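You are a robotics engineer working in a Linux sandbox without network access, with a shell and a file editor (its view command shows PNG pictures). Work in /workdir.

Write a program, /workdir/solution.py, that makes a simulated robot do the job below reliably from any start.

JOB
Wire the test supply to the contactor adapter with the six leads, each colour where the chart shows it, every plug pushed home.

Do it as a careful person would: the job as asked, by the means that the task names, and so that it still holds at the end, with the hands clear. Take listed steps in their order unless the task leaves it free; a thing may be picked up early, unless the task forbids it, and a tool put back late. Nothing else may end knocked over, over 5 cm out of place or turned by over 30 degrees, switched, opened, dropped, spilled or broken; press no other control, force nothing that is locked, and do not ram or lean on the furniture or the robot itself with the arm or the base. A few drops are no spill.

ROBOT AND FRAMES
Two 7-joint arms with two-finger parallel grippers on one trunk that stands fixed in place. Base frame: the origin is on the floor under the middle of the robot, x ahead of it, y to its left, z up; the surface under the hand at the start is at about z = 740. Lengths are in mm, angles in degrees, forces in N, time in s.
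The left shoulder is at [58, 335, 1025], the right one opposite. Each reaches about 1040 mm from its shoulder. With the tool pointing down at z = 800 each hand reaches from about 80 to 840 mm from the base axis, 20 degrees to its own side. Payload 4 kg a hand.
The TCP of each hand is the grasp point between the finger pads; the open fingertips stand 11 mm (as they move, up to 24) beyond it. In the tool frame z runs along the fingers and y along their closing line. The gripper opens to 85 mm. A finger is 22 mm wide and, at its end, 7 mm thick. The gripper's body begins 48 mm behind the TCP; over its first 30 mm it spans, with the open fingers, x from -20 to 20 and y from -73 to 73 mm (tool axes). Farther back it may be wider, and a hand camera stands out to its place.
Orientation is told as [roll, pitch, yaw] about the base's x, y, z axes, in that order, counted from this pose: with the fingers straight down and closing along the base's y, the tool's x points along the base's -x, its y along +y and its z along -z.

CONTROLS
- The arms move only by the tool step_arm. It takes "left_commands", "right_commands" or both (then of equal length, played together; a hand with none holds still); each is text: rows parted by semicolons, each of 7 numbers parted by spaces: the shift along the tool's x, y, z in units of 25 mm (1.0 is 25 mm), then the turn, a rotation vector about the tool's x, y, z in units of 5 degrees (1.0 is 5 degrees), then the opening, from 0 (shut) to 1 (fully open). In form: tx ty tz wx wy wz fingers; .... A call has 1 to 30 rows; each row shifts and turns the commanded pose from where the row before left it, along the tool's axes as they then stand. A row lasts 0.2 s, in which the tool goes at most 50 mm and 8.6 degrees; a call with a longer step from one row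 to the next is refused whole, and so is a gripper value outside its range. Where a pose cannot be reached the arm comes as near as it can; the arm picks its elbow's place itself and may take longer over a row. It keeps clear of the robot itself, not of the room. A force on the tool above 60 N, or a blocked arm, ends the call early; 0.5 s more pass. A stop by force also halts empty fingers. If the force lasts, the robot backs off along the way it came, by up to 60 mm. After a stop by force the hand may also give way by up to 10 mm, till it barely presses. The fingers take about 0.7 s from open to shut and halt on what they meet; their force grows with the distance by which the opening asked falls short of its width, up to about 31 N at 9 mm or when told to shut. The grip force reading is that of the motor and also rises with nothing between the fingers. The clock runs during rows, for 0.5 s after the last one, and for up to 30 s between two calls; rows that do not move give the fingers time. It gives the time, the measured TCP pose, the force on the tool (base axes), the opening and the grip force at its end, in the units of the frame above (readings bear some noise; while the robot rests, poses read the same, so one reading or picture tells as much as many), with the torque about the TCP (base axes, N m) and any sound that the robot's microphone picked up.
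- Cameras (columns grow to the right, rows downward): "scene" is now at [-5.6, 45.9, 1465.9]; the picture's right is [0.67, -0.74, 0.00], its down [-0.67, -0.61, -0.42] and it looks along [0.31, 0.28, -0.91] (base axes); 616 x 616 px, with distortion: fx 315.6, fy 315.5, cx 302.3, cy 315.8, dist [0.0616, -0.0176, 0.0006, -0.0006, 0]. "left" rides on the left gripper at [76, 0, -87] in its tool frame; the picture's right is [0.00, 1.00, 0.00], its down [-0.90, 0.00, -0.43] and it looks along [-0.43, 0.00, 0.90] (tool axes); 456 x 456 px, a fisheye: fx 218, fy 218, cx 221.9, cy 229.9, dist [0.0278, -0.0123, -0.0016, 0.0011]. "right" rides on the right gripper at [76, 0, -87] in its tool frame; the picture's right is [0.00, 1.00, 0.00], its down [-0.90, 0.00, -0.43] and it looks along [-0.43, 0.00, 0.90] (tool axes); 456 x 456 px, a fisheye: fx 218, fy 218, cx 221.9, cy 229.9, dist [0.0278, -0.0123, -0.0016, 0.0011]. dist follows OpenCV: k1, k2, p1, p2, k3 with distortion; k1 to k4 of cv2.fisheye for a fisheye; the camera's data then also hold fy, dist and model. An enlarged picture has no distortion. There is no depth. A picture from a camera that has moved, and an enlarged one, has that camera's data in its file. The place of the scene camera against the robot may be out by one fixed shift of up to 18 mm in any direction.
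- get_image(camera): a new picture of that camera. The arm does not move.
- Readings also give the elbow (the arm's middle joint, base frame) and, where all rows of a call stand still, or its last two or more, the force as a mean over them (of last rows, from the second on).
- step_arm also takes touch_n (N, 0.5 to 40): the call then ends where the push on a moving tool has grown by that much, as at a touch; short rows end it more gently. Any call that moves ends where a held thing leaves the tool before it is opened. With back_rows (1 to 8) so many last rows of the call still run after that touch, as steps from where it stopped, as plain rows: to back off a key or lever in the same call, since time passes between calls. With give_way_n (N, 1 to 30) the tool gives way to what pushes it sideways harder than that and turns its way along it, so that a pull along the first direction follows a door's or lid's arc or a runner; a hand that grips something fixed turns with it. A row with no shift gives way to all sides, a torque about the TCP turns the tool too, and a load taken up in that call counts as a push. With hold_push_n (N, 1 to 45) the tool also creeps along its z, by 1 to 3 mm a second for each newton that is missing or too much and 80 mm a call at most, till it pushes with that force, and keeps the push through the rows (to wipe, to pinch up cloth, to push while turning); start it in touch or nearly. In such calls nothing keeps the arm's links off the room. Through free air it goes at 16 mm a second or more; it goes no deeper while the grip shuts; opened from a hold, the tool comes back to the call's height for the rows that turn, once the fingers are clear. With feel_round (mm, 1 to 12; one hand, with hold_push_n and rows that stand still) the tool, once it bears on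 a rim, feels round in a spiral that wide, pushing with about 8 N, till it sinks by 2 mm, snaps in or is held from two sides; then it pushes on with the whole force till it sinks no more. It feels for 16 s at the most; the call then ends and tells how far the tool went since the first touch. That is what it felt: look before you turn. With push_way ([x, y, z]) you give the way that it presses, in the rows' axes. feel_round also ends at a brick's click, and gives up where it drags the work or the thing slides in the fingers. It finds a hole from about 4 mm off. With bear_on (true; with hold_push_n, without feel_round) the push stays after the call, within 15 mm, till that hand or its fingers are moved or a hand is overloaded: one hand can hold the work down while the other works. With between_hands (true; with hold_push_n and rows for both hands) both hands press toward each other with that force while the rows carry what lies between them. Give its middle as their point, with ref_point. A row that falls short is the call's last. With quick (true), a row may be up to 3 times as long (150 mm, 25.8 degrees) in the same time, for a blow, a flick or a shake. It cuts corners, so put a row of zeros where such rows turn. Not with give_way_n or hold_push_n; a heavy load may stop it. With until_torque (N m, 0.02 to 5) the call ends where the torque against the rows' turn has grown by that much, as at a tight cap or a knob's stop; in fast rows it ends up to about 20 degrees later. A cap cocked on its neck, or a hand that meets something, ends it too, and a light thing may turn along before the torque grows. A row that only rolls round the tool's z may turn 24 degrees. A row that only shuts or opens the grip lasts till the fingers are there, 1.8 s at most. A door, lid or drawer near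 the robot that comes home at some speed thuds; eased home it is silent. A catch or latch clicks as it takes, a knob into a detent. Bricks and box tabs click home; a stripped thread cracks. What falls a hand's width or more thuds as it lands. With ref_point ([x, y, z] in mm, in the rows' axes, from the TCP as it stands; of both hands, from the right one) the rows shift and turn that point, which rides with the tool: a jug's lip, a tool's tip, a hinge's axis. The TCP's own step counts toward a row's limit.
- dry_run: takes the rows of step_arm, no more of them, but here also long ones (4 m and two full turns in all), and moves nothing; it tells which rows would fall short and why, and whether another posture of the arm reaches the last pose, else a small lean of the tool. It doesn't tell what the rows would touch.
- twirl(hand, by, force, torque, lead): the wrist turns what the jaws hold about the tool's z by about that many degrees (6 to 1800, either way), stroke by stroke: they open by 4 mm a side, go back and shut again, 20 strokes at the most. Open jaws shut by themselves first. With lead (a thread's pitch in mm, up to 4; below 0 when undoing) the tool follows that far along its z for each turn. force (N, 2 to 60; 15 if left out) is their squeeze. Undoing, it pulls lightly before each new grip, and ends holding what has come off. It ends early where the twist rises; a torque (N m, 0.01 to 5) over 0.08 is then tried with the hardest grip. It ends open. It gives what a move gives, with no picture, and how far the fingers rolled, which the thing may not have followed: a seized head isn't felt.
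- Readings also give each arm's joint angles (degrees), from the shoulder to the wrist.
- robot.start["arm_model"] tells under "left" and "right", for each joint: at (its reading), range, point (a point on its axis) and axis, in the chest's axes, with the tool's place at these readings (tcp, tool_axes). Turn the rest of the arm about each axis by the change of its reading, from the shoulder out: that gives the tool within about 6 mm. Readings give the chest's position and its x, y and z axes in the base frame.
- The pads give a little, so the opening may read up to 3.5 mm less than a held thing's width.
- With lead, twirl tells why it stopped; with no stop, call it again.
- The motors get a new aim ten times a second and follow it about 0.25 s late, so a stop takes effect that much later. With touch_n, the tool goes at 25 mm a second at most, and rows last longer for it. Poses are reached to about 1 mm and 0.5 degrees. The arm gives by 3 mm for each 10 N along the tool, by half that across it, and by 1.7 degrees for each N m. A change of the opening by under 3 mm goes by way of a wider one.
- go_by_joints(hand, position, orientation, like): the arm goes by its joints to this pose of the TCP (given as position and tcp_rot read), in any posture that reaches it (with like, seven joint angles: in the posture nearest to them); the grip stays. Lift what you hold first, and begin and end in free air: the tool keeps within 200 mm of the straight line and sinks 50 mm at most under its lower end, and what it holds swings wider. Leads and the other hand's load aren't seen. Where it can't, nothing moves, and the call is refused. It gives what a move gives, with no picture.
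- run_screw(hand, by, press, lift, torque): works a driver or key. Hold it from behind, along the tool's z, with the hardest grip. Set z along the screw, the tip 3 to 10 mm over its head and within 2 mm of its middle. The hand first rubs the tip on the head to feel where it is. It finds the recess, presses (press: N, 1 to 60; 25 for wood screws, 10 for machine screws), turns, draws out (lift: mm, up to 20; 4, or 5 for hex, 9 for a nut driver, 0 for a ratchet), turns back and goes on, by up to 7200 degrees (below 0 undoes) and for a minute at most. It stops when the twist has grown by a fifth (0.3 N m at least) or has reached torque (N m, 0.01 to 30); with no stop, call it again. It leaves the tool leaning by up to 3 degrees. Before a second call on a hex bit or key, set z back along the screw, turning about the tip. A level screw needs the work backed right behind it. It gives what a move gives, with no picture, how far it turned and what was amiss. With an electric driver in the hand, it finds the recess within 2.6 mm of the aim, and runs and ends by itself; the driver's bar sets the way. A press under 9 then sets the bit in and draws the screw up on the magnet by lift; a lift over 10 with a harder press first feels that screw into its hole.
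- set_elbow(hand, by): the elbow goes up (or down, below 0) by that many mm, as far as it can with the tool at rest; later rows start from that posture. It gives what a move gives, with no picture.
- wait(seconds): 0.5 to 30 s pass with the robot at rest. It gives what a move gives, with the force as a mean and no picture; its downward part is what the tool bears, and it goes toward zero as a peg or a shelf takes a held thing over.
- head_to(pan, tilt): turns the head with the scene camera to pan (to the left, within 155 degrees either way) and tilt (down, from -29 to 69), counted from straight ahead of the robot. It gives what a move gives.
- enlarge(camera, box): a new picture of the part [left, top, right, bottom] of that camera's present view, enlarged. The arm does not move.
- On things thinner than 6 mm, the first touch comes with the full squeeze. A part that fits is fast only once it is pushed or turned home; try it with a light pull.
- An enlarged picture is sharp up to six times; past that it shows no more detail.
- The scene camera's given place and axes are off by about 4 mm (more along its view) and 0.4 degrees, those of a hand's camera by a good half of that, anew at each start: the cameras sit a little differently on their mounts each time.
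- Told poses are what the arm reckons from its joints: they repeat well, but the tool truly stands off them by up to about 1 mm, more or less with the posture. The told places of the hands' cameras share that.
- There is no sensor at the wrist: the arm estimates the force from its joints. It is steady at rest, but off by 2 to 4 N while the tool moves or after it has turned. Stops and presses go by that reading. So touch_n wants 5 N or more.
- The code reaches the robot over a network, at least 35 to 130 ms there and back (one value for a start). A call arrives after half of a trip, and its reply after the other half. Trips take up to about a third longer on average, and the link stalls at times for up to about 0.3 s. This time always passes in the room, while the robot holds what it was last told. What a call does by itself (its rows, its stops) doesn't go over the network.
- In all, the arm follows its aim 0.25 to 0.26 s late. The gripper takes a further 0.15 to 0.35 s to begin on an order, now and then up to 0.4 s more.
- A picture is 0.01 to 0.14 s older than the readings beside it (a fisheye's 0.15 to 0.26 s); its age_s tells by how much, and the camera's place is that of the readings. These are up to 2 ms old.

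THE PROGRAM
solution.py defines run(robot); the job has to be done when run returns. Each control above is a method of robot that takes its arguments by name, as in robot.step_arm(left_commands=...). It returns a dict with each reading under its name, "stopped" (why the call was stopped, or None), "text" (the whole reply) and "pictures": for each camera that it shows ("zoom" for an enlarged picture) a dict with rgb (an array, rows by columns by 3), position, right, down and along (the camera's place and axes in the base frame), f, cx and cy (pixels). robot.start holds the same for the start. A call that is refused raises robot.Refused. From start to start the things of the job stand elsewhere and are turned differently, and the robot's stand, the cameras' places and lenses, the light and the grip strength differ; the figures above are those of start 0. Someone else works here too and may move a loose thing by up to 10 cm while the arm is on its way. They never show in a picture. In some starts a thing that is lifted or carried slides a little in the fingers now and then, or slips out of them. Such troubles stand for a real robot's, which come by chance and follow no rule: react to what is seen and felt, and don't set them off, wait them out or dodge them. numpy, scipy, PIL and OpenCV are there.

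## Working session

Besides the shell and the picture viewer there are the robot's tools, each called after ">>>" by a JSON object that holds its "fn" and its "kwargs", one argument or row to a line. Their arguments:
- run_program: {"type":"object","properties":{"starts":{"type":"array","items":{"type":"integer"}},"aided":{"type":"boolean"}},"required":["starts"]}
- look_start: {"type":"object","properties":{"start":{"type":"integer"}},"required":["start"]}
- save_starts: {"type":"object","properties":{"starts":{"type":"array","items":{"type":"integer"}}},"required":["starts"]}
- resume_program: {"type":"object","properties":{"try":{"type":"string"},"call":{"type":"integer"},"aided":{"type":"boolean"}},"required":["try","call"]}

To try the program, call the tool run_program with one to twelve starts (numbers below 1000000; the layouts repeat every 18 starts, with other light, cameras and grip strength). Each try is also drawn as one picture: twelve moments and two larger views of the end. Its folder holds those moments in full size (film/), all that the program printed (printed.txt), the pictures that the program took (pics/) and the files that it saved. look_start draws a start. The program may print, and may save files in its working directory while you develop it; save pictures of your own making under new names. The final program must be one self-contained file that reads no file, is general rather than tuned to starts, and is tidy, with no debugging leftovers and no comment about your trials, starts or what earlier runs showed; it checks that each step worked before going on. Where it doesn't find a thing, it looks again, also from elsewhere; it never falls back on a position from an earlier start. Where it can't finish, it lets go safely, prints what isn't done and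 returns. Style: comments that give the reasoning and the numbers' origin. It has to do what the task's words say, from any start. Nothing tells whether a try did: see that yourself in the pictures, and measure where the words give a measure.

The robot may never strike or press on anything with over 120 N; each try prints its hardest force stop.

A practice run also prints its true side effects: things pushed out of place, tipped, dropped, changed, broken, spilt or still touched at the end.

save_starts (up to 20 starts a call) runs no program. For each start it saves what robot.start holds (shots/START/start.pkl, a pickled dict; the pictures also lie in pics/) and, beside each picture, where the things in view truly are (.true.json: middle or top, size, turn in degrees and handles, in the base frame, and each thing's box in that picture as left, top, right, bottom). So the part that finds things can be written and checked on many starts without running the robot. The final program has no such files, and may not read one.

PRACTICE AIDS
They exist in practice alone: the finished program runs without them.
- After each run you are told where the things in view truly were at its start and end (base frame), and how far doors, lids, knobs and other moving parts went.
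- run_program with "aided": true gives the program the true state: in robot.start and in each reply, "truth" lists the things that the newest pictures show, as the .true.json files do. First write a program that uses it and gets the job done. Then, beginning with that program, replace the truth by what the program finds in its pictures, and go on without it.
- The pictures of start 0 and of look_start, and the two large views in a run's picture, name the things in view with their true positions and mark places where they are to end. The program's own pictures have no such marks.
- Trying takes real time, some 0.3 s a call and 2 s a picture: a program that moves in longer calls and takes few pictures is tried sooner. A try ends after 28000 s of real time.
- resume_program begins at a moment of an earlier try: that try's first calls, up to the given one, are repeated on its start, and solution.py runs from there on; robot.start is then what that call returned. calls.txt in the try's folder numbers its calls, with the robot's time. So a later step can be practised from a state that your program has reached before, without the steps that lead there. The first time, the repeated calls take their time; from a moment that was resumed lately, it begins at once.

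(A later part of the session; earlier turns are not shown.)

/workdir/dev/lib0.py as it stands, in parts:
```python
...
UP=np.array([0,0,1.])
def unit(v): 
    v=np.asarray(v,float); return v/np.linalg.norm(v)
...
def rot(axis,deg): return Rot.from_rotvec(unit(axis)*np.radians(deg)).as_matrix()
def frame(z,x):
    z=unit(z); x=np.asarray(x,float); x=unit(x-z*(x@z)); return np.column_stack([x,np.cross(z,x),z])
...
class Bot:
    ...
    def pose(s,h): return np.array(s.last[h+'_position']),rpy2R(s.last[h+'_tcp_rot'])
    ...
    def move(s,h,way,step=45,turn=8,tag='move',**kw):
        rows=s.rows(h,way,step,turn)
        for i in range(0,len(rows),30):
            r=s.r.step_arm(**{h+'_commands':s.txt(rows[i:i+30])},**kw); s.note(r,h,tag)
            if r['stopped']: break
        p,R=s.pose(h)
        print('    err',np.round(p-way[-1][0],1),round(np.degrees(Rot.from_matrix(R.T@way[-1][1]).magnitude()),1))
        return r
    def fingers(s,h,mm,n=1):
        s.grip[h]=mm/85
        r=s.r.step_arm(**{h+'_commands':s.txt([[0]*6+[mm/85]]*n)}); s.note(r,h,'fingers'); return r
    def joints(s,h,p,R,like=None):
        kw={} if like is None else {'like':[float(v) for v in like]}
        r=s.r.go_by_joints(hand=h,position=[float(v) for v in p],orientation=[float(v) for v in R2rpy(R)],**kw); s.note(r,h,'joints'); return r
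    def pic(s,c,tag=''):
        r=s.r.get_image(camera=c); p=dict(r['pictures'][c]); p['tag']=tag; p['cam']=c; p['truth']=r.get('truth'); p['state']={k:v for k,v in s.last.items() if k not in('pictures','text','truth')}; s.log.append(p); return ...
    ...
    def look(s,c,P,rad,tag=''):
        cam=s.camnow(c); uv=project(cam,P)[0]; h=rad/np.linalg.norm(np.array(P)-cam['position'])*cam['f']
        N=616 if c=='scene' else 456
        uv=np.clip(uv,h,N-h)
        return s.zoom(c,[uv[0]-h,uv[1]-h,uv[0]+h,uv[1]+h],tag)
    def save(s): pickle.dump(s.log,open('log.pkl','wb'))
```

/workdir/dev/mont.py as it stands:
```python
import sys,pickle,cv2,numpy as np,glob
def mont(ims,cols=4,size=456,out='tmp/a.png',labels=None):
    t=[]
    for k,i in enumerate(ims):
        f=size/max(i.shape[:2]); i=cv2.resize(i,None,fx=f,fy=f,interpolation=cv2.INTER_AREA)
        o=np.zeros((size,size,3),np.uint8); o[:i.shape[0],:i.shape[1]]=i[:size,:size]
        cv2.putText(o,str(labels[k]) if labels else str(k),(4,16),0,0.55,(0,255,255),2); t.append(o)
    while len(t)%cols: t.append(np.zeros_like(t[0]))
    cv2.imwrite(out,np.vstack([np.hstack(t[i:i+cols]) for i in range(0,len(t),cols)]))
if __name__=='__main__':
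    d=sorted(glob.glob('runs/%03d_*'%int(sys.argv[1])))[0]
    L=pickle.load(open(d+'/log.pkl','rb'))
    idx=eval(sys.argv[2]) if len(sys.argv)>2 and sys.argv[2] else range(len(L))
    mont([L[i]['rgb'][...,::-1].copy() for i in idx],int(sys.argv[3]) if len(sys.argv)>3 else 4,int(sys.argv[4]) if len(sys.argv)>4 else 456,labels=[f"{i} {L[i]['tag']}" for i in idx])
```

```bash
cd /workdir; cat > dev/kin0.py <<'EOF'
class Kin:
    def __init__(s,m,chest=(0,0,1024.8)):
        s.at=np.radians(m['at']); s.lim=np.radians(m['range']); s.pt=np.array(m['point'])+chest
        s.ax=np.array([unit(a) for a in m['axis']]); s.tcp=np.array(m['tcp'])+chest
        s.R=Rot.from_matrix(np.array(m['tool_axes']).T).as_matrix()
    def fk(s,Q):
        Q=np.atleast_2d(Q); n=len(Q); R=np.tile(np.eye(3),(n,1,1)); t=np.zeros((n,3)); P=[];A=[]
        for j in range(7):
            P.append(R@s.pt[j]+t); A.append(R@s.ax[j])
            Rj=Rot.from_rotvec((Q[:,j]-s.at[j])[:,None]*s.ax[j]).as_matrix()
            R=R@Rj; t=P[-1]-R@s.pt[j]
        return R@s.tcp+t,R@s.R,np.stack(P,1),np.stack(A,1)
    def ik(s,p,R,Q,it=60):
        Q=np.atleast_2d(Q).copy()
        for i in range(it):
            x,X,P,A=s.fk(Q)
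            e=np.hstack([(p-x)/300,Rot.from_matrix(R@X.transpose(0,2,1)).as_rotvec()])
            J=np.concatenate([np.cross(A,x[:,None]-P)/300,A],2).transpose(0,2,1)
            d=(J.transpose(0,2,1)@np.linalg.solve(J@J.transpose(0,2,1)+1e-3*np.eye(6),e[...,None]))[...,0]
            d/=np.maximum(1,np.abs(d).max(1,keepdims=True)/.4)
            Q=np.clip(Q+d,s.lim[:,0],s.lim[:,1])
        return Q,np.linalg.norm(e,axis=1)<2e-3,P
    def best(s,p,R,n=200):
        rng=np.random.default_rng(0)
        Q=np.radians(rng.uniform([-90,-20,-90,20,-120,-100,-170],[90,90,90,140,120,110,170],(n,7)))
        Q,ok,P=s.ik(np.array(p,float),R,Q)
        mar=np.degrees(np.minimum(Q-s.lim[:,0],s.lim[:,1]-Q)).min(1)
        sc=np.minimum(mar,30)+P[:,3,2]/10-np.degrees(np.abs(Q[:,[0,2,4]])).sum(1)/10-1e4*~ok
        i=sc.argmax()
        return np.degrees(Q[i]),ok[i],P[i]
EOF
cat > dev/a2.py <<'EOF'
exec(open('dev/lib0.py').read()); exec(open('dev/kin0.py').read())
np.set_printoptions(precision=0,suppress=True,linewidth=200)
d=pickle.load(open('shots/14/start.pkl','rb'))
K={h:Kin(d['arm_model'][h]) for h in('left','right')}
d2=pickle.load(open('shots/0/start.pkl','rb'))
for h in K: print(K[h].fk(np.radians(d2[h+'_joint angles']))[0],d2[h+'_position'])
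for name,P,yaw in [('14 brown',(422,-52,746),0),('14 sock',(502,70,810),0),('14 red',(361,205,746),-27),('16 grey',(324,166,746),35),('0 brown',(382,310,746),5),('0 grey',(394,522,746),34),('3 grey',(318,416,746),-26),('0 sock',(490,330,810),0),('8 red',(851,145,746),-49),('5 black',(400,-270,746),-40),('5 sock',(680,-150,810),-45)]:
    u=np.array([np.cos(np.radians(yaw)),np.sin(np.radians(yaw)),0])
    for a in (45,):
      for up in ((1,) if P[2]<800 else (-1,)):
        R=frame(u*np.cos(np.radians(a))-UP*np.sin(np.radians(a)),UP*up)
        for h in K:
            q,ok,J=K[h].best(np.array(P)-R@[-7,0,20],R)
            print(name,a,h,ok,q,'elbow',J[3],'wrist',J[5])
EOF
python3 dev/a2.py
```

```text
[[ 402.  579. 1086.]] [402.5, 578.6, 1086.5]
[[ 375.   27. 1110.]] [375.1, 26.8, 1109.9]
14 brown 45 left True [ 69.  51.  -3. 115. -85. -44.  20.] elbow [ 185.   27. 1288.] wrist [194. -52. 984.]
14 brown 45 right True [ 64.  49.  -0. 133. -62. -46.  -3.] elbow [ 206.  -45. 1298.] wrist [194. -52. 984.]
14 sock 45 left True [  37.   43.  -20.  128.  -66.  -51. -158.] elbow [ 290.  166. 1336.] wrist [ 264.   70. 1038.]
14 sock 45 right True [ 61.  46.  -2. 106.  87.  40.  41.] elbow [ 210.  -66. 1316.] wrist [ 264.   70. 1038.]
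14 red 45 left False [  11.   80.   -1.  145.   12. -117.   18.] elbow [ 467.  251. 1097.] wrist [247. 290. 875.]
14 red 45 right True [  82.   69.    2.   57.   42.   75. -127.] elbow [ 120.   60. 1172.] wrist [158. 309. 984.]
16 grey 45 left True [  69.   50.   -8.  133. -105.  -50.   -6.] elbow [ 180.   31. 1295.] wrist [137.  35. 984.]
16 grey 45 right True [ 78.  50.   0. 121. -50. -39.  10.] elbow [ 132.  -15. 1294.] wrist [137.  35. 984.]
0 brown 45 left False [  22.   80.    1.  145.  -21. -117.  -30.] elbow [ 446.  179. 1096.] wrist [238. 259. 875.]
0 brown 45 right True [  81.   67.   -1.   63.   59.   55. -114.] elbow [ 128.   52. 1188.] wrist [155. 290. 984.]
0 grey 45 left False [-20.  59.   6. 145.  -4. -85. -11.] elbow [ 399.  457. 1240.] wrist [273. 427. 954.]
0 grey 45 right False [ 78.  93.  34.   2.   2.  59. -56.] elbow [153.  80. 996.] wrist [218. 386. 964.]
3 grey 45 left False [-72.  55.   3. 145.  74. -50.  39.] elbow [ 163.  659. 1266.] wrist [125. 558. 970.]
3 grey 45 right False [ 76.  65. -29.  75.  70.  52. 164.] elbow [ 134.   34. 1223.] wrist [ 32. 215. 988.]
0 sock 45 left False [  4.  39.   7. 145.   4. -59. 175.] elbow [ 326.  315. 1350.] wrist [ 304.  331. 1037.]
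0 sock 45 right True [75. 71.  5. 42. 44. 61. 86.] elbow [ 166.   54. 1161.] wrist [ 252.  330. 1038.]
8 red 45 left True [  0.  69.  -2.  59. -61.  35.  95.] elbow [ 453.  334. 1176.] wrist [701. 317. 984.]
8 red 45 right False [ 42.  82. -10.  32.  67.  57. 175.] elbow [ 357.  -44. 1110.] wrist [531. 155. 940.]
5 black 45 left True [ 69.  55.  -1.  99. -56. -26.  31.] elbow [ 186.    9. 1266.] wrist [ 225. -123.  984.]
5 black 45 right True [ 44.  51.  -9. 140. -81. -53. -14.] elbow [ 297. -105. 1290.] wrist [ 225. -124.  984.]
5 sock 45 left True [  27.   55.  -14.   84.  -20.   -3. -145.] elbow [ 370.  181. 1267.] wrist [ 512.   18. 1038.]
5 sock 45 right True [37. 56. -0. 79. 58. 56. 58.] elbow [ 340. -123. 1261.] wrist [ 512.   18. 1038.]
```

View /workdir/runs/003_start14/film.png

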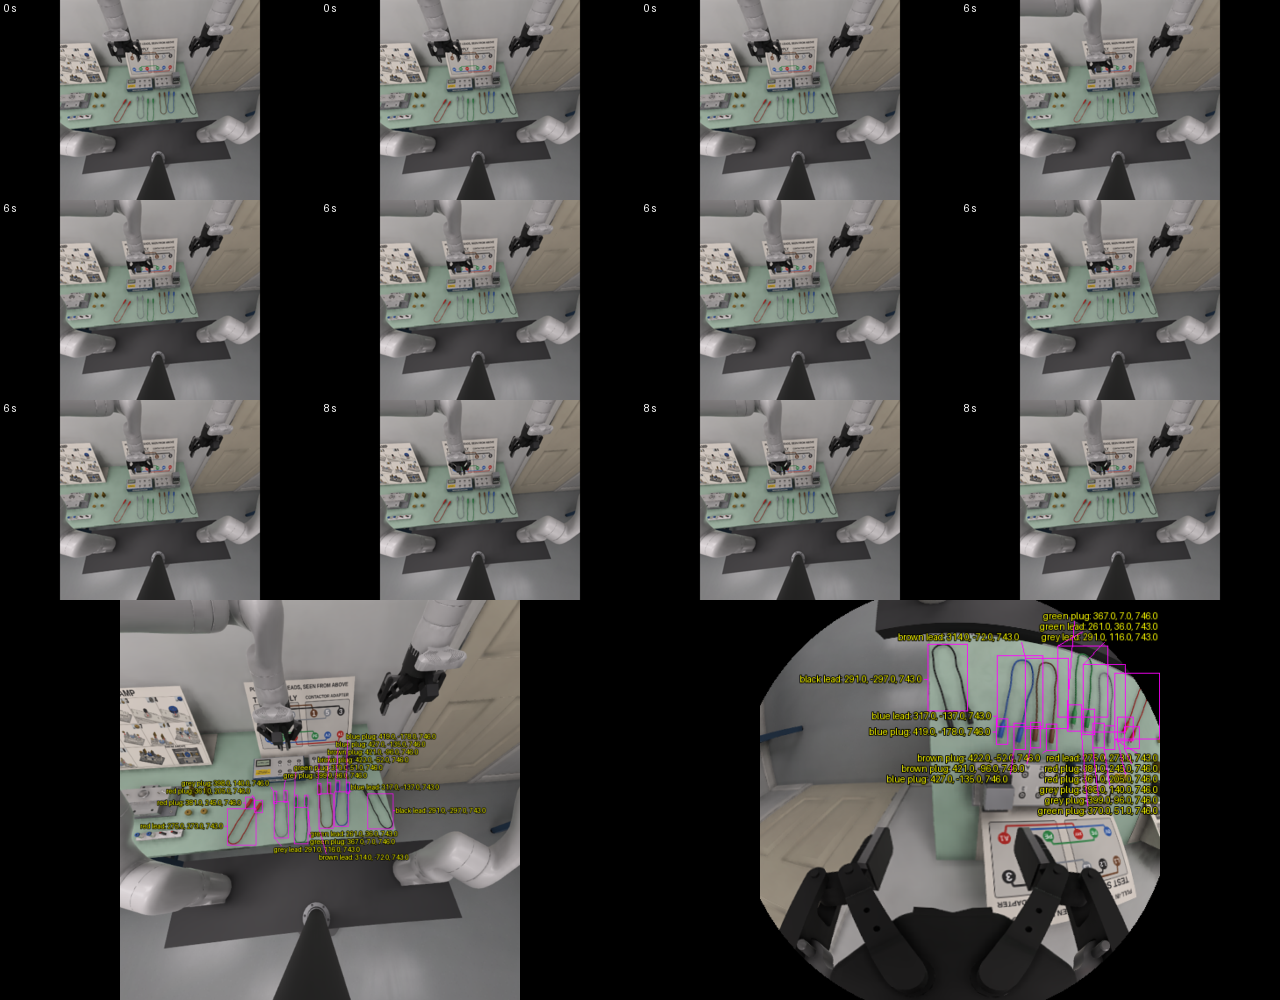

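```bash
cd /workdir; python3 - <<'EOF'
import pickle
d=pickle.load(open('shots/14/start.pkl','rb'))
open('dev/model0.py','w').write('MODEL='+repr(d['arm_model'])+'\nK={h:Kin(MODEL[h]) for h in MODEL}\n')
EOF
cat > dev/e2.py <<'EOF'
def tilt(yaw,a,up):
    u=np.array([np.cos(np.radians(yaw)),np.sin(np.radians(yaw)),0])
    return frame(u*np.cos(np.radians(a))-UP*np.sin(np.radians(a)),(UP+u*.01)*up)
def run(robot):
    b=Bot(robot)
    try:
        R=tilt(-90,25,1); p=[480,300,1000]
        b.joints('left',p,R,K['left'].best(p,R)[0])
        b.move('left',[([480,270,840],R)])
        h='right'
        R=tilt(-1,45,1); P=np.array([420,-52,746.5])
        p=P-R@[-7,0,20]
        b.joints(h,p+[0,0,150],R,K[h].best(p,R)[0])
        b.fingers(h,13)
        b.move(h,[([450,100,880],R)])
        b.look('left',b.pose(h)[0],45,'finger13')
        b.look('left',b.pose(h)[0]-R[:,2]*70,130,'hand')
        b.look('right',b.pose(h)[0]+R[:,2]*10,45,'own')
        b.fingers(h,30)
        b.look('left',b.pose(h)[0],45,'finger30')
        b.fingers(h,13)
        b.move(h,[(p+[0,40,20],R)])
        b.move(h,[(p+[0,40,-15],R)],step=2,touch_n=5)
        print(b.last['text'])
        b.move(h,[(p+[0,40,30],R)])
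        b.fingers(h,30)
        b.move(h,[(p+[0,0,30],R)])
        b.pic(h,'hover')
    finally: b.save()
EOF
cat dev/lib0.py dev/kin0.py dev/model0.py dev/e2.py > solution.py
```

```text
(no output)
```

>>> {"fn": "run_program", "kwargs": {
  "starts": [14],
  "aided": true
}}

```text
start 14: the program ran to its end; ended at 26 s after 17 calls; force stops 0; side effects: none; picture: runs/004_start14/film.png
truly, at the start (base frame, mm): red lead middle [275.0, 273.0, 743.0]; red plug middle [381.0, 245.0, 746.0], turned -117.0 degrees; red plug middle [361.0, 205.0, 746.0], turned -117.0 degrees; grey lead middle [291.0, 116.0, 743.0]; grey plug middle [398.0, 140.0, 746.0], turned -89.0 degrees; grey plug middle [399.0, 96.0, 746.0], turned -89.0 degrees; green lead middle [261.0, 36.0, 743.0]; green plug middle [370.0, 51.0, 746.0], turned -93.0 degrees; green plug middle [367.0, 7.0, 746.0], turned -93.0 degrees; brown lead middle [314.0, -72.0, 743.0]; brown plug middle [422.0, -52.0, 746.0], turned -91.0 degrees; brown plug middle [421.0, -96.0, 746.0], turned -91.0 degrees; blue lead middle [317.0, -137.0, 743.0]; blue plug middle [427.0, -135.0, 746.0], turned -100.0 degrees; blue plug middle [419.0, -178.0, 746.0], turned -100.0 degrees; black lead middle [291.0, -297.0, 743.0]
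truly, at the end (base frame, mm): red lead middle [275.0, 273.0, 743.0]; red plug middle [381.0, 245.0, 746.0], turned -117.0 degrees; red plug middle [361.0, 205.0, 746.0], turned -117.0 degrees; grey lead middle [291.0, 116.0, 743.0]; grey plug middle [398.0, 140.0, 746.0], turned -89.0 degrees; grey plug middle [399.0, 96.0, 746.0], turned -89.0 degrees; green lead middle [261.0, 36.0, 743.0]; green plug middle [370.0, 51.0, 746.0], turned -93.0 degrees; green plug middle [367.0, 7.0, 746.0], turned -93.0 degrees; brown lead middle [314.0, -72.0, 743.0]; brown plug middle [422.0, -52.0, 746.0], turned -91.0 degrees; brown plug middle [421.0, -96.0, 746.0], turned -91.0 degrees; blue lead middle [317.0, -137.0, 743.0]; blue plug middle [427.0, -135.0, 746.0], turned -100.0 degrees; blue plug middle [419.0, -178.0, 746.0], turned -100.0 degrees; black lead middle [291.0, -297.0, 743.0]
-0.9] w12.7 g0.0 q[36, 29, -38, 128, -92, -58, 39] stop=None pics=[]
[16|16.3] move right p[449.8, 100.8, 879.7] r[0.2, 45.0, 179.1] F[-2.9, -3.0, -0.4] w12.7 g0.0 q[47, 46, -35, 100, -95, -66, 50] stop=None pics=[]
    err [-0.2  0.8 -0.3] 0.1
[20|17.8] fingers right p[450.0, 100.4, 879.7] r[0.1, 45.0, 179.1] F[-2.8, -2.8, -0.7] w30.0 g0.1 q[47, 46, -35, 101, -94, -66, 50] stop=None pics=[]
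[22|18.9] fingers right p[450.0, 100.3, 879.7] r[0.1, 45.1, 179.1] F[-2.8, -2.9, -0.5] w12.7 g0.1 q[47, 46, -35, 101, -94, -66, 50] stop=None pics=[]
[23|20.3] move right p[409.9, -12.5, 786.5] r[-0.1, 44.6, 178.9] F[-1.6, -0.8, 0.3] w12.7 g0.0 q[45, 52, -31, 125, -76, -65, 18] stop=None pics=[]
    err [-0.9 -0.7  0.9] 0.4
[26|23.6] move right p[410.7, -11.5, 764.4] r[0.1, 45.0, 179.0] F[-0.3, -1.5, -0.1] w12.7 g0.1 q[46, 55, -30, 124, -73, -66, 15] stop=stopped in row 14 (right hand): the force on the tool changed by as much as was asked; the commanded pose now lies on the row's line, as far along as the tool got pics=[]
    err [-0.1  0.3 13.8] 0.1
time: 23.6
left_position: [479.0, 270.0, 840.1]
left_tcp_rot: [0.0, 64.8, 89.9]
left_force: [1.8, 2.4, -0.1]
left_torque: [-0.12, -0.09, 0.32]
left_gripper_width: 85.2
left_finger_force: 0.0
left_joint angles: [-35.8, 57.0, -12.3, 100.3, -48.3, 70.0, 153.2]
left_elbow: [343.1, 540.1, 1255.0]
right_position: [410.7, -11.5, 764.4]
right_tcp_rot: [0.1, 45.0, 179.0]
right_force: [-0.3, -1.5, -0.1]
right_torque: [0.33, -0.21, 0.17]
right_gripper_width: 12.7
right_finger_force: 0.1
right_joint angles: [46.4, 55.3, -29.6, 124.5, -73.1, -66.1, 14.9]
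right_elbow: [302.1, -85.0, 1267.1]
right joints allow a turn about the tool's z of: [210.0, -170.0]
chest position: [-0.0, -0.0, 1024.8]
chest axes: [[1.0, 0.0, 0.0], [0.0, 1.0, 0.0], [0.0, 0.0, 1.0]]
head pan, tilt: [-4.9, 64.7]
stopped in row 14 (right hand): the force on the tool changed by as much as was asked; the commanded pose now lies on the row's line, as far along as the tool got
[26|24.3] move right p[410.4, -12.8, 796.2] r[0.0, 45.0, 179.0] F[-2.6, -1.4, -2.3] w12.7 g0.1 q[46, 50, -31, 125, -77, -64, 19] stop=None pics=[]
    err [-0.4 -1.   0.6] 0.0
[28|25.6] fingers right p[410.9, -12.3, 794.8] r[0.0, 45.0, 178.9] F[-3.1, -1.4, -2.6] w30.0 g0.1 q[46, 50, -31, 125, -77, -64, 19] stop=None pics=[]
[29|26.4] move right p[410.7, -51.5, 796.7] r[-0.2, 45.1, 178.8] F[-1.7, -1.3, -2.8] w30.0 g0.1 q[42, 49, -31, 132, -72, -65, 14] stop=None pics=[]
    err [-0.1  0.3  1.1] 0.2
```

```bash
cd /workdir; python3 dev/mont.py 4 "" 3
```

```text
(no output)
```

View /workdir/tmp/a.png

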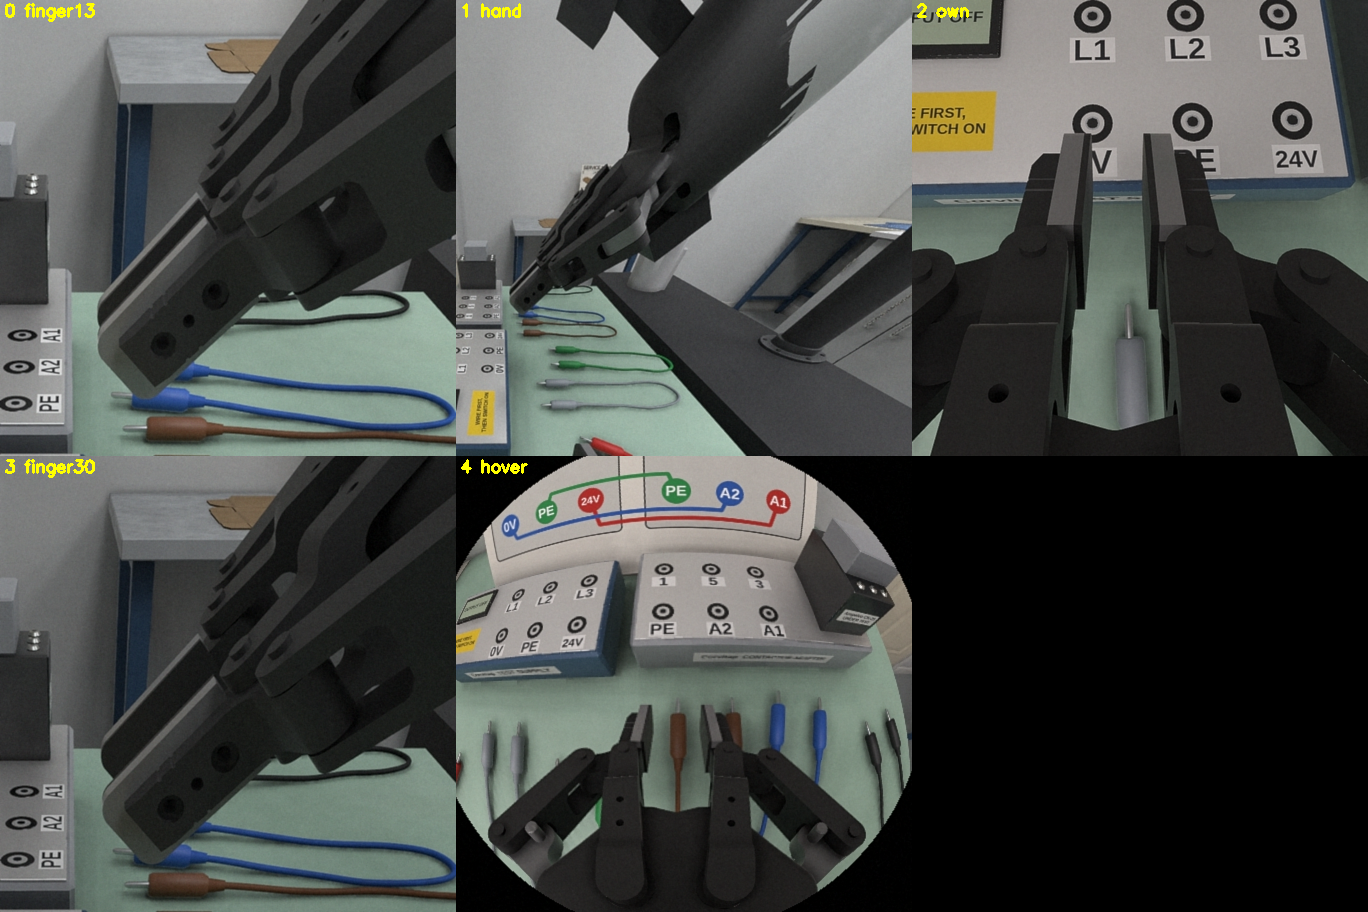

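```bash
cd /workdir; cat >> dev/model0.py <<'EOF'
def tilt(yaw,a,up):
    u=np.array([np.cos(np.radians(yaw)),np.sin(np.radians(yaw)),0])
    return frame(u*np.cos(np.radians(a))-UP*np.sin(np.radians(a)),(UP+u*.01)*up)
def tr(p,name): print('    ',[(t['centre'],t.get('yaw'),t.get('tilt')) for t in p['truth'] if t['name']==name+' plug'])
EOF
cat > dev/e3.py <<'EOF'
def run(robot):
    b=Bot(robot)
    print([k for k in robot.start][-5:])
    try:
        h='right'
        R=tilt(-1,45,1); P=np.array([418,-52,746.5]); G=np.array([-7.1,0,20.1])
        p=P-R@G
        b.move(h,[(p,R)],step=8)
        b.fingers(h,0)
        b.look(h,P,45,'gripped')
        b.move(h,[(p+[0,0,130],R)],step=20)
        tr(b.look(h,b.pose(h)[0]+R@G,45,'lifted'),'brown')
        b.look('left',[400,-50,820],200)
        P=np.array([440,20,880]); R2=tilt(30,45,-1)
        way=[]
        for t in (.33,.67,1):
            Rt=tilt(30*t,45,1)@rot([0,0,1],-180*t); way.append((P-Rt@G,Rt))
        b.move(h,way)
        tr(b.look('left',[400,0,820],200),'brown')
        S=np.array([551.7,111.4,788])
        b.move(h,[(S+[0,0,33+50]-R2@G,R2),(S+[0,0,33+6]-R2@G,R2)],step=20)
        tr(b.look('left',S+[0,0,30],50),'brown')
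        b.look(h,S+[0,0,30],45)
        b.pic(h)
        b.pic('left')
        b.look('scene',[480,30,800],200)
    finally: b.save()
EOF
cat dev/lib0.py dev/kin0.py dev/model0.py dev/e3.py > solution.py
```

```text
(no output)
```

>>> {"fn": "resume_program", "kwargs": {
  "try": "004_start14",
  "call": 17,
  "aided": true
}}

```text
start 14: the program ran to its end; ended at 40 s after 15 calls; force stops 0; side effects: brown test lead a is still touched; brown test lead is still touched; picture: runs/005_start14/film.png
truly, at the start (base frame, mm): red lead middle [275.0, 273.0, 743.0]; red plug middle [381.0, 245.0, 746.0], turned -117.0 degrees; red plug middle [361.0, 205.0, 746.0], turned -117.0 degrees; grey lead middle [291.0, 116.0, 743.0]; grey plug middle [398.0, 140.0, 746.0], turned -89.0 degrees; grey plug middle [399.0, 96.0, 746.0], turned -89.0 degrees; green lead middle [261.0, 36.0, 743.0]; green plug middle [370.0, 51.0, 746.0], turned -93.0 degrees; green plug middle [367.0, 7.0, 746.0], turned -93.0 degrees; brown lead middle [314.0, -72.0, 743.0]; brown plug middle [422.0, -52.0, 746.0], turned -91.0 degrees; brown plug middle [421.0, -96.0, 746.0], turned -91.0 degrees; blue lead middle [317.0, -137.0, 743.0]; blue plug middle [427.0, -135.0, 746.0], turned -100.0 degrees; blue plug middle [419.0, -178.0, 746.0], turned -100.0 degrees; black lead middle [291.0, -297.0, 743.0]
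truly, at the end (base frame, mm): red lead middle [275.0, 273.0, 743.0]; red plug middle [381.0, 245.0, 746.0], turned -117.0 degrees; red plug middle [361.0, 205.0, 746.0], turned -117.0 degrees; grey lead middle [291.0, 116.0, 743.0]; grey plug middle [398.0, 140.0, 746.0], turned -89.0 degrees; grey plug middle [399.0, 96.0, 746.0], turned -89.0 degrees; green lead middle [261.0, 36.0, 743.0]; green plug middle [370.0, 51.0, 746.0], turned -93.0 degrees; green plug middle [367.0, 7.0, 746.0], turned -93.0 degrees; brown lead middle [502.0, 36.0, 809.0]; brown plug middle [553.0, 113.0, 824.0], turned 119.0 degrees; brown plug middle [472.0, -114.0, 750.0], turned 168.0 degrees; blue lead middle [317.0, -137.0, 743.0]; blue plug middle [427.0, -135.0, 746.0], turned -100.0 degrees; blue plug middle [419.0, -178.0, 746.0], turned -100.0 degrees; black lead middle [291.0, -297.0, 743.0]
['head pan, tilt', 'taken', 'truth', 'pictures', 'arm_model']
[1|27.7] move right p[408.7, -51.7, 765.2] r[0.0, 45.1, 178.9] F[-1.6, -2.1, -2.3] w30.0 g0.1 q[44, 55, -29, 132, -68, -67, 9] stop=None pics=[]
    err [-0.1  0.1 -0.5] 0.1
[2|28.9] fingers right p[408.7, -52.0, 765.0] r[0.0, 45.0, 179.4] F[-1.9, -1.7, -2.1] w12.5 g36.9 q[44, 55, -29, 132, -68, -67, 8] stop=None pics=[]
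[7|30.9] move right p[409.1, -52.0, 896.0] r[-0.2, 44.6, 178.8] F[-1.7, -2.6, -1.6] w12.5 g36.4 q[38, 31, -36, 129, -89, -58, 34] stop=None pics=[]
    err [ 0.3 -0.2  0.3] 0.4
     [([422.0, -52.0, 877.0], -91.0, 90), ([422.0, -100.0, 746.0], -99.0, 90)]
[21|36.9] move right p[422.9, 10.2, 888.8] r[-0.5, -44.9, 30.1] F[4.4, 1.3, -0.9] w12.7 g37.1 q[71, 27, 23, 135, -19, -23, 176] stop=None pics=[]
    err [-0.4 -0.2 -0.4] 0.4
     [([440.0, 21.0, 877.0], 119.0, 1), ([452.0, -110.0, 751.0], -126.0, 69)]
[30|39.7] move right p[536.2, 102.4, 836.0] r[0.0, -45.1, 30.1] F[5.6, 0.6, -2.0] w12.7 g36.8 q[66, 45, 27, 110, 8, -15, 148] stop=None pics=[]
    err [ 1.2  0.6 -0.2] 0.1
     [([552.0, 113.0, 824.0], 119.0, 1), ([472.0, -114.0, 750.0], 168.0, 74)]
```

```bash
cd /workdir; python3 dev/mont.py 5 "" 4
```

```text
(no output)
```

View /workdir/tmp/a.png

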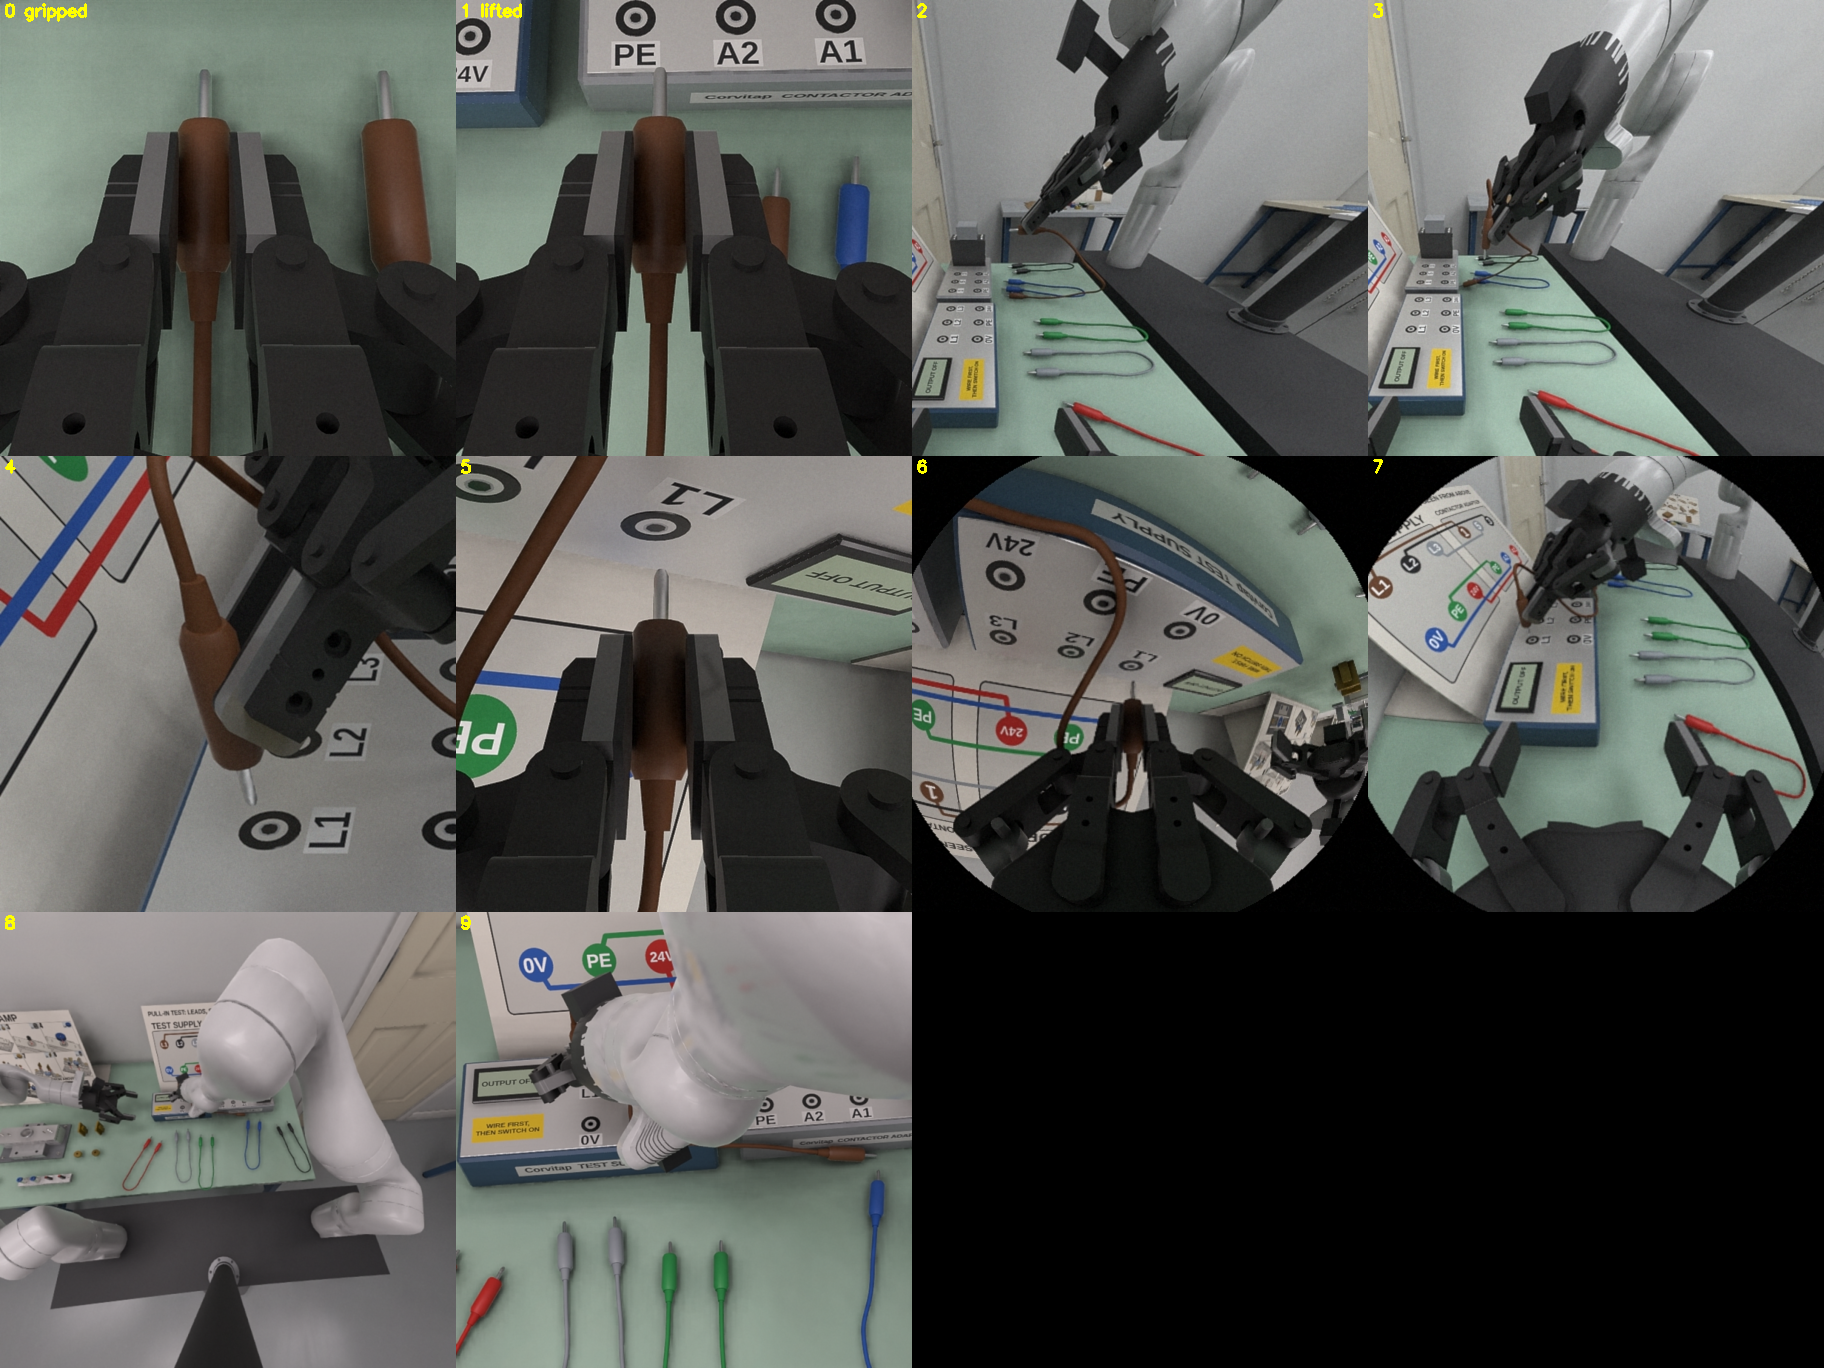

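```bash
cd /workdir; tail -3 runs/005_start14/calls.txt; cat > dev/e4.py <<'EOF'
def run(robot):
    b=Bot(robot)
    try:
        h='right'; G=np.array([-7.1,0,20.1]); R2=tilt(30,45,-1)
        S=np.array([551.7,111.4,788])
        b.move(h,[(S+[0,0,33+2]-R2@G,R2)],step=2)
        tr(b.look('left',S+[0,0,20],30),'brown')
        b.look(h,S+[0,0,20],30)
        for d in (-3,-7,-11,-15,-19):
            b.move(h,[(S+[0,0,33+d]-R2@G,R2)],step=2,touch_n=25)
            print(b.last['text'].split('\n')[-1],b.last[h+'_torque'])
            tr(b.look('left',S+[0,0,20],30),'brown')
        b.look(h,S+[0,0,20],30)
        b.fingers(h,26)
        p,R=b.pose(h)
        b.move(h,[(p-R[:,2]*60,R),(p-R[:,2]*150+[0,-250,0],R)])
        tr(b.look('left',S+[0,0,20],30),'brown')
        b.look('left',S+[-40,-60,20],150)
        b.look('scene',[480,30,800],200)
    finally: b.save()
EOF
cat dev/lib0.py dev/kin0.py dev/model0.py dev/e4.py > solution.py
```

```text
30 39.9 s get_image
31 39.9 s get_image
32 40.0 s enlarge
```

>>> {"fn": "resume_program", "kwargs": {
  "try": "005_start14",
  "call": 32,
  "aided": true
}}

```text
start 14: the program ran to its end; ended at 54 s after 20 calls; force stops 0; side effects: none; picture: runs/006_start14/film.png
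truly, at the start (base frame, mm): red lead middle [275.0, 273.0, 743.0]; red plug middle [381.0, 245.0, 746.0], turned -117.0 degrees; red plug middle [361.0, 205.0, 746.0], turned -117.0 degrees; grey lead middle [291.0, 116.0, 743.0]; grey plug middle [398.0, 140.0, 746.0], turned -89.0 degrees; grey plug middle [399.0, 96.0, 746.0], turned -89.0 degrees; green lead middle [261.0, 36.0, 743.0]; green plug middle [370.0, 51.0, 746.0], turned -93.0 degrees; green plug middle [367.0, 7.0, 746.0], turned -93.0 degrees; brown lead middle [314.0, -72.0, 743.0]; brown plug middle [422.0, -52.0, 746.0], turned -91.0 degrees; brown plug middle [421.0, -96.0, 746.0], turned -91.0 degrees; blue lead middle [317.0, -137.0, 743.0]; blue plug middle [427.0, -135.0, 746.0], turned -100.0 degrees; blue plug middle [419.0, -178.0, 746.0], turned -100.0 degrees; black lead middle [291.0, -297.0, 743.0]
truly, at the end (base frame, mm): red lead middle [275.0, 273.0, 743.0]; red plug middle [381.0, 245.0, 746.0], turned -117.0 degrees; red plug middle [361.0, 205.0, 746.0], turned -117.0 degrees; grey lead middle [291.0, 116.0, 743.0]; grey plug middle [398.0, 140.0, 746.0], turned -89.0 degrees; grey plug middle [399.0, 96.0, 746.0], turned -89.0 degrees; green lead middle [261.0, 36.0, 743.0]; green plug middle [370.0, 51.0, 746.0], turned -93.0 degrees; green plug middle [367.0, 7.0, 746.0], turned -93.0 degrees; brown lead middle [506.0, 28.0, 774.0]; brown plug middle [592.0, 100.0, 756.0], turned 19.0 degrees; brown plug middle [473.0, -112.0, 746.0], turned -180.0 degrees; blue lead middle [317.0, -137.0, 743.0]; blue plug middle [427.0, -135.0, 746.0], turned -100.0 degrees; blue plug middle [419.0, -178.0, 746.0], turned -100.0 degrees; black lead middle [291.0, -297.0, 743.0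]
[4|41.1] move right p[535.2, 101.4, 832.8] r[0.0, -45.1, 30.0] F[5.5, 1.3, -0.9] w12.7 g37.0 q[67, 45, 27, 111, 8, -16, 148] stop=None pics=[]
    err [ 0.2 -0.4  0.6] 0.1
     [([551.0, 112.0, 820.0], 119.0, 1), ([472.0, -114.0, 750.0], 168.0, 74)]
[10|42.3] move right p[533.9, 102.1, 827.4] r[0.0, -45.1, 30.0] F[-0.3, 1.0, 1.1] w12.7 g36.7 q[67, 46, 27, 111, 7, -16, 148] stop=None pics=[]
    err [-1.1  0.3  0.2] 0.1
head pan, tilt: [-4.9, 64.7] [-0.22, 0.12, -0.03]
     [([550.0, 113.0, 815.0], 119.0, 1), ([472.0, -114.0, 750.0], 170.0, 77)]
[16|43.5] move right p[535.3, 102.0, 825.8] r[0.1, -45.3, 29.9] F[-1.2, -1.5, 5.1] w12.7 g36.8 q[67, 46, 27, 111, 7, -17, 147] stop=None pics=[]
    err [0.3 0.2 2.6] 0.3
head pan, tilt: [-4.9, 64.7] [0.15, 0.04, -0.1]
     [([552.0, 113.0, 814.0], 119.0, 1), ([472.0, -114.0, 750.0], 170.0, 77)]
[21|44.9] move right p[536.1, 102.8, 825.7] r[0.3, -45.3, 29.8] F[-3.8, -2.7, 12.6] w12.5 g36.5 q[67, 47, 27, 111, 7, -17, 147] stop=None pics=[]
    err [1.1 1.  6.5] 0.4
head pan, tilt: [-4.9, 64.7] [-0.17, -0.21, 0.01]
     [([552.0, 113.0, 813.0], 119.0, 1), ([472.0, -114.0, 750.0], 171.0, 77)]
[28|46.7] move right p[538.7, 104.5, 824.5] r[0.9, -46.2, 29.2] F[-1.6, -2.3, 23.5] w12.5 g37.0 q[67, 47, 28, 111, 7, -18, 147] stop=None pics=[]
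    err [3.7 2.7 9.3] 1.4
head pan, tilt: [-4.9, 64.7] [0.14, -0.38, -0.07]
     [([555.0, 115.0, 813.0], 120.0, 6), ([472.0, -114.0, 750.0], 171.0, 78)]
[37|48.9] move right p[541.7, 106.3, 821.9] r[0.5, -46.9, 29.5] F[5.6, 3.1, 34.8] w12.5 g36.5 q[67, 48, 28, 110, 7, -20, 147] stop=None pics=[]
    err [ 6.7  4.5 10.7] 1.9
head pan, tilt: [-4.9, 64.7] [0.02, -0.5, -0.08]
     [([558.0, 117.0, 812.0], 120.0, 13), ([472.0, -113.0, 749.0], 172.0, 79)]
[45|50.5] fingers right p[535.0, 102.2, 808.8] r[-0.5, -44.9, 30.6] F[2.7, 1.4, 20.5] w25.9 g1.1 q[67, 49, 27, 110, 7, -18, 147] stop=None pics=[]
[49|54.1] move right p[452.8, -152.2, 895.4] r[-0.9, -42.8, 30.7] F[0.8, -0.1, -0.8] w26.4 g0.0 q[18, 18, -1, 145, 15, -27, 175] stop=None pics=[]
    err [  9.6  48.4 -19.6] 2.1
     [([592.0, 100.0, 756.0], 19.0, 59), ([473.0, -112.0, 746.0], -180.0, 90)]
```

```bash
cd /workdir; python3 dev/mont.py 6 "[0,1,3,6,7,8,9,10]" 4; head -12 runs/006*/printed.txt | cut -c1-200
```

```text
[4|41.1] move right p[535.2, 101.4, 832.8] r[0.0, -45.1, 30.0] F[5.5, 1.3, -0.9] w12.7 g37.0 q[67, 45, 27, 111, 8, -16, 148] stop=None pics=[]
    err [ 0.2 -0.4  0.6] 0.1
     [([551.0, 112.0, 820.0], 119.0, 1), ([472.0, -114.0, 750.0], 168.0, 74)]
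[10|42.3] move right p[533.9, 102.1, 827.4] r[0.0, -45.1, 30.0] F[-0.3, 1.0, 1.1] w12.7 g36.7 q[67, 46, 27, 111, 7, -16, 148] stop=None pics=[]
    err [-1.1  0.3  0.2] 0.1
head pan, tilt: [-4.9, 64.7] [-0.22, 0.12, -0.03]
     [([550.0, 113.0, 815.0], 119.0, 1), ([472.0, -114.0, 750.0], 170.0, 77)]
[16|43.5] move right p[535.3, 102.0, 825.8] r[0.1, -45.3, 29.9] F[-1.2, -1.5, 5.1] w12.7 g36.8 q[67, 46, 27, 111, 7, -17, 147] stop=None pics=[]
    err [0.3 0.2 2.6] 0.3
head pan, tilt: [-4.9, 64.7] [0.15, 0.04, -0.1]
     [([552.0, 113.0, 814.0], 119.0, 1), ([472.0, -114.0, 750.0], 170.0, 77)]
[21|44.9] move right p[536.1, 102.8, 825.7] r[0.3, -45.3, 29.8] F[-3.8, -2.7, 12.6] w12.5 g36.5 q[67, 47, 27, 111, 7, -17, 147] stop=None pics=[]
```

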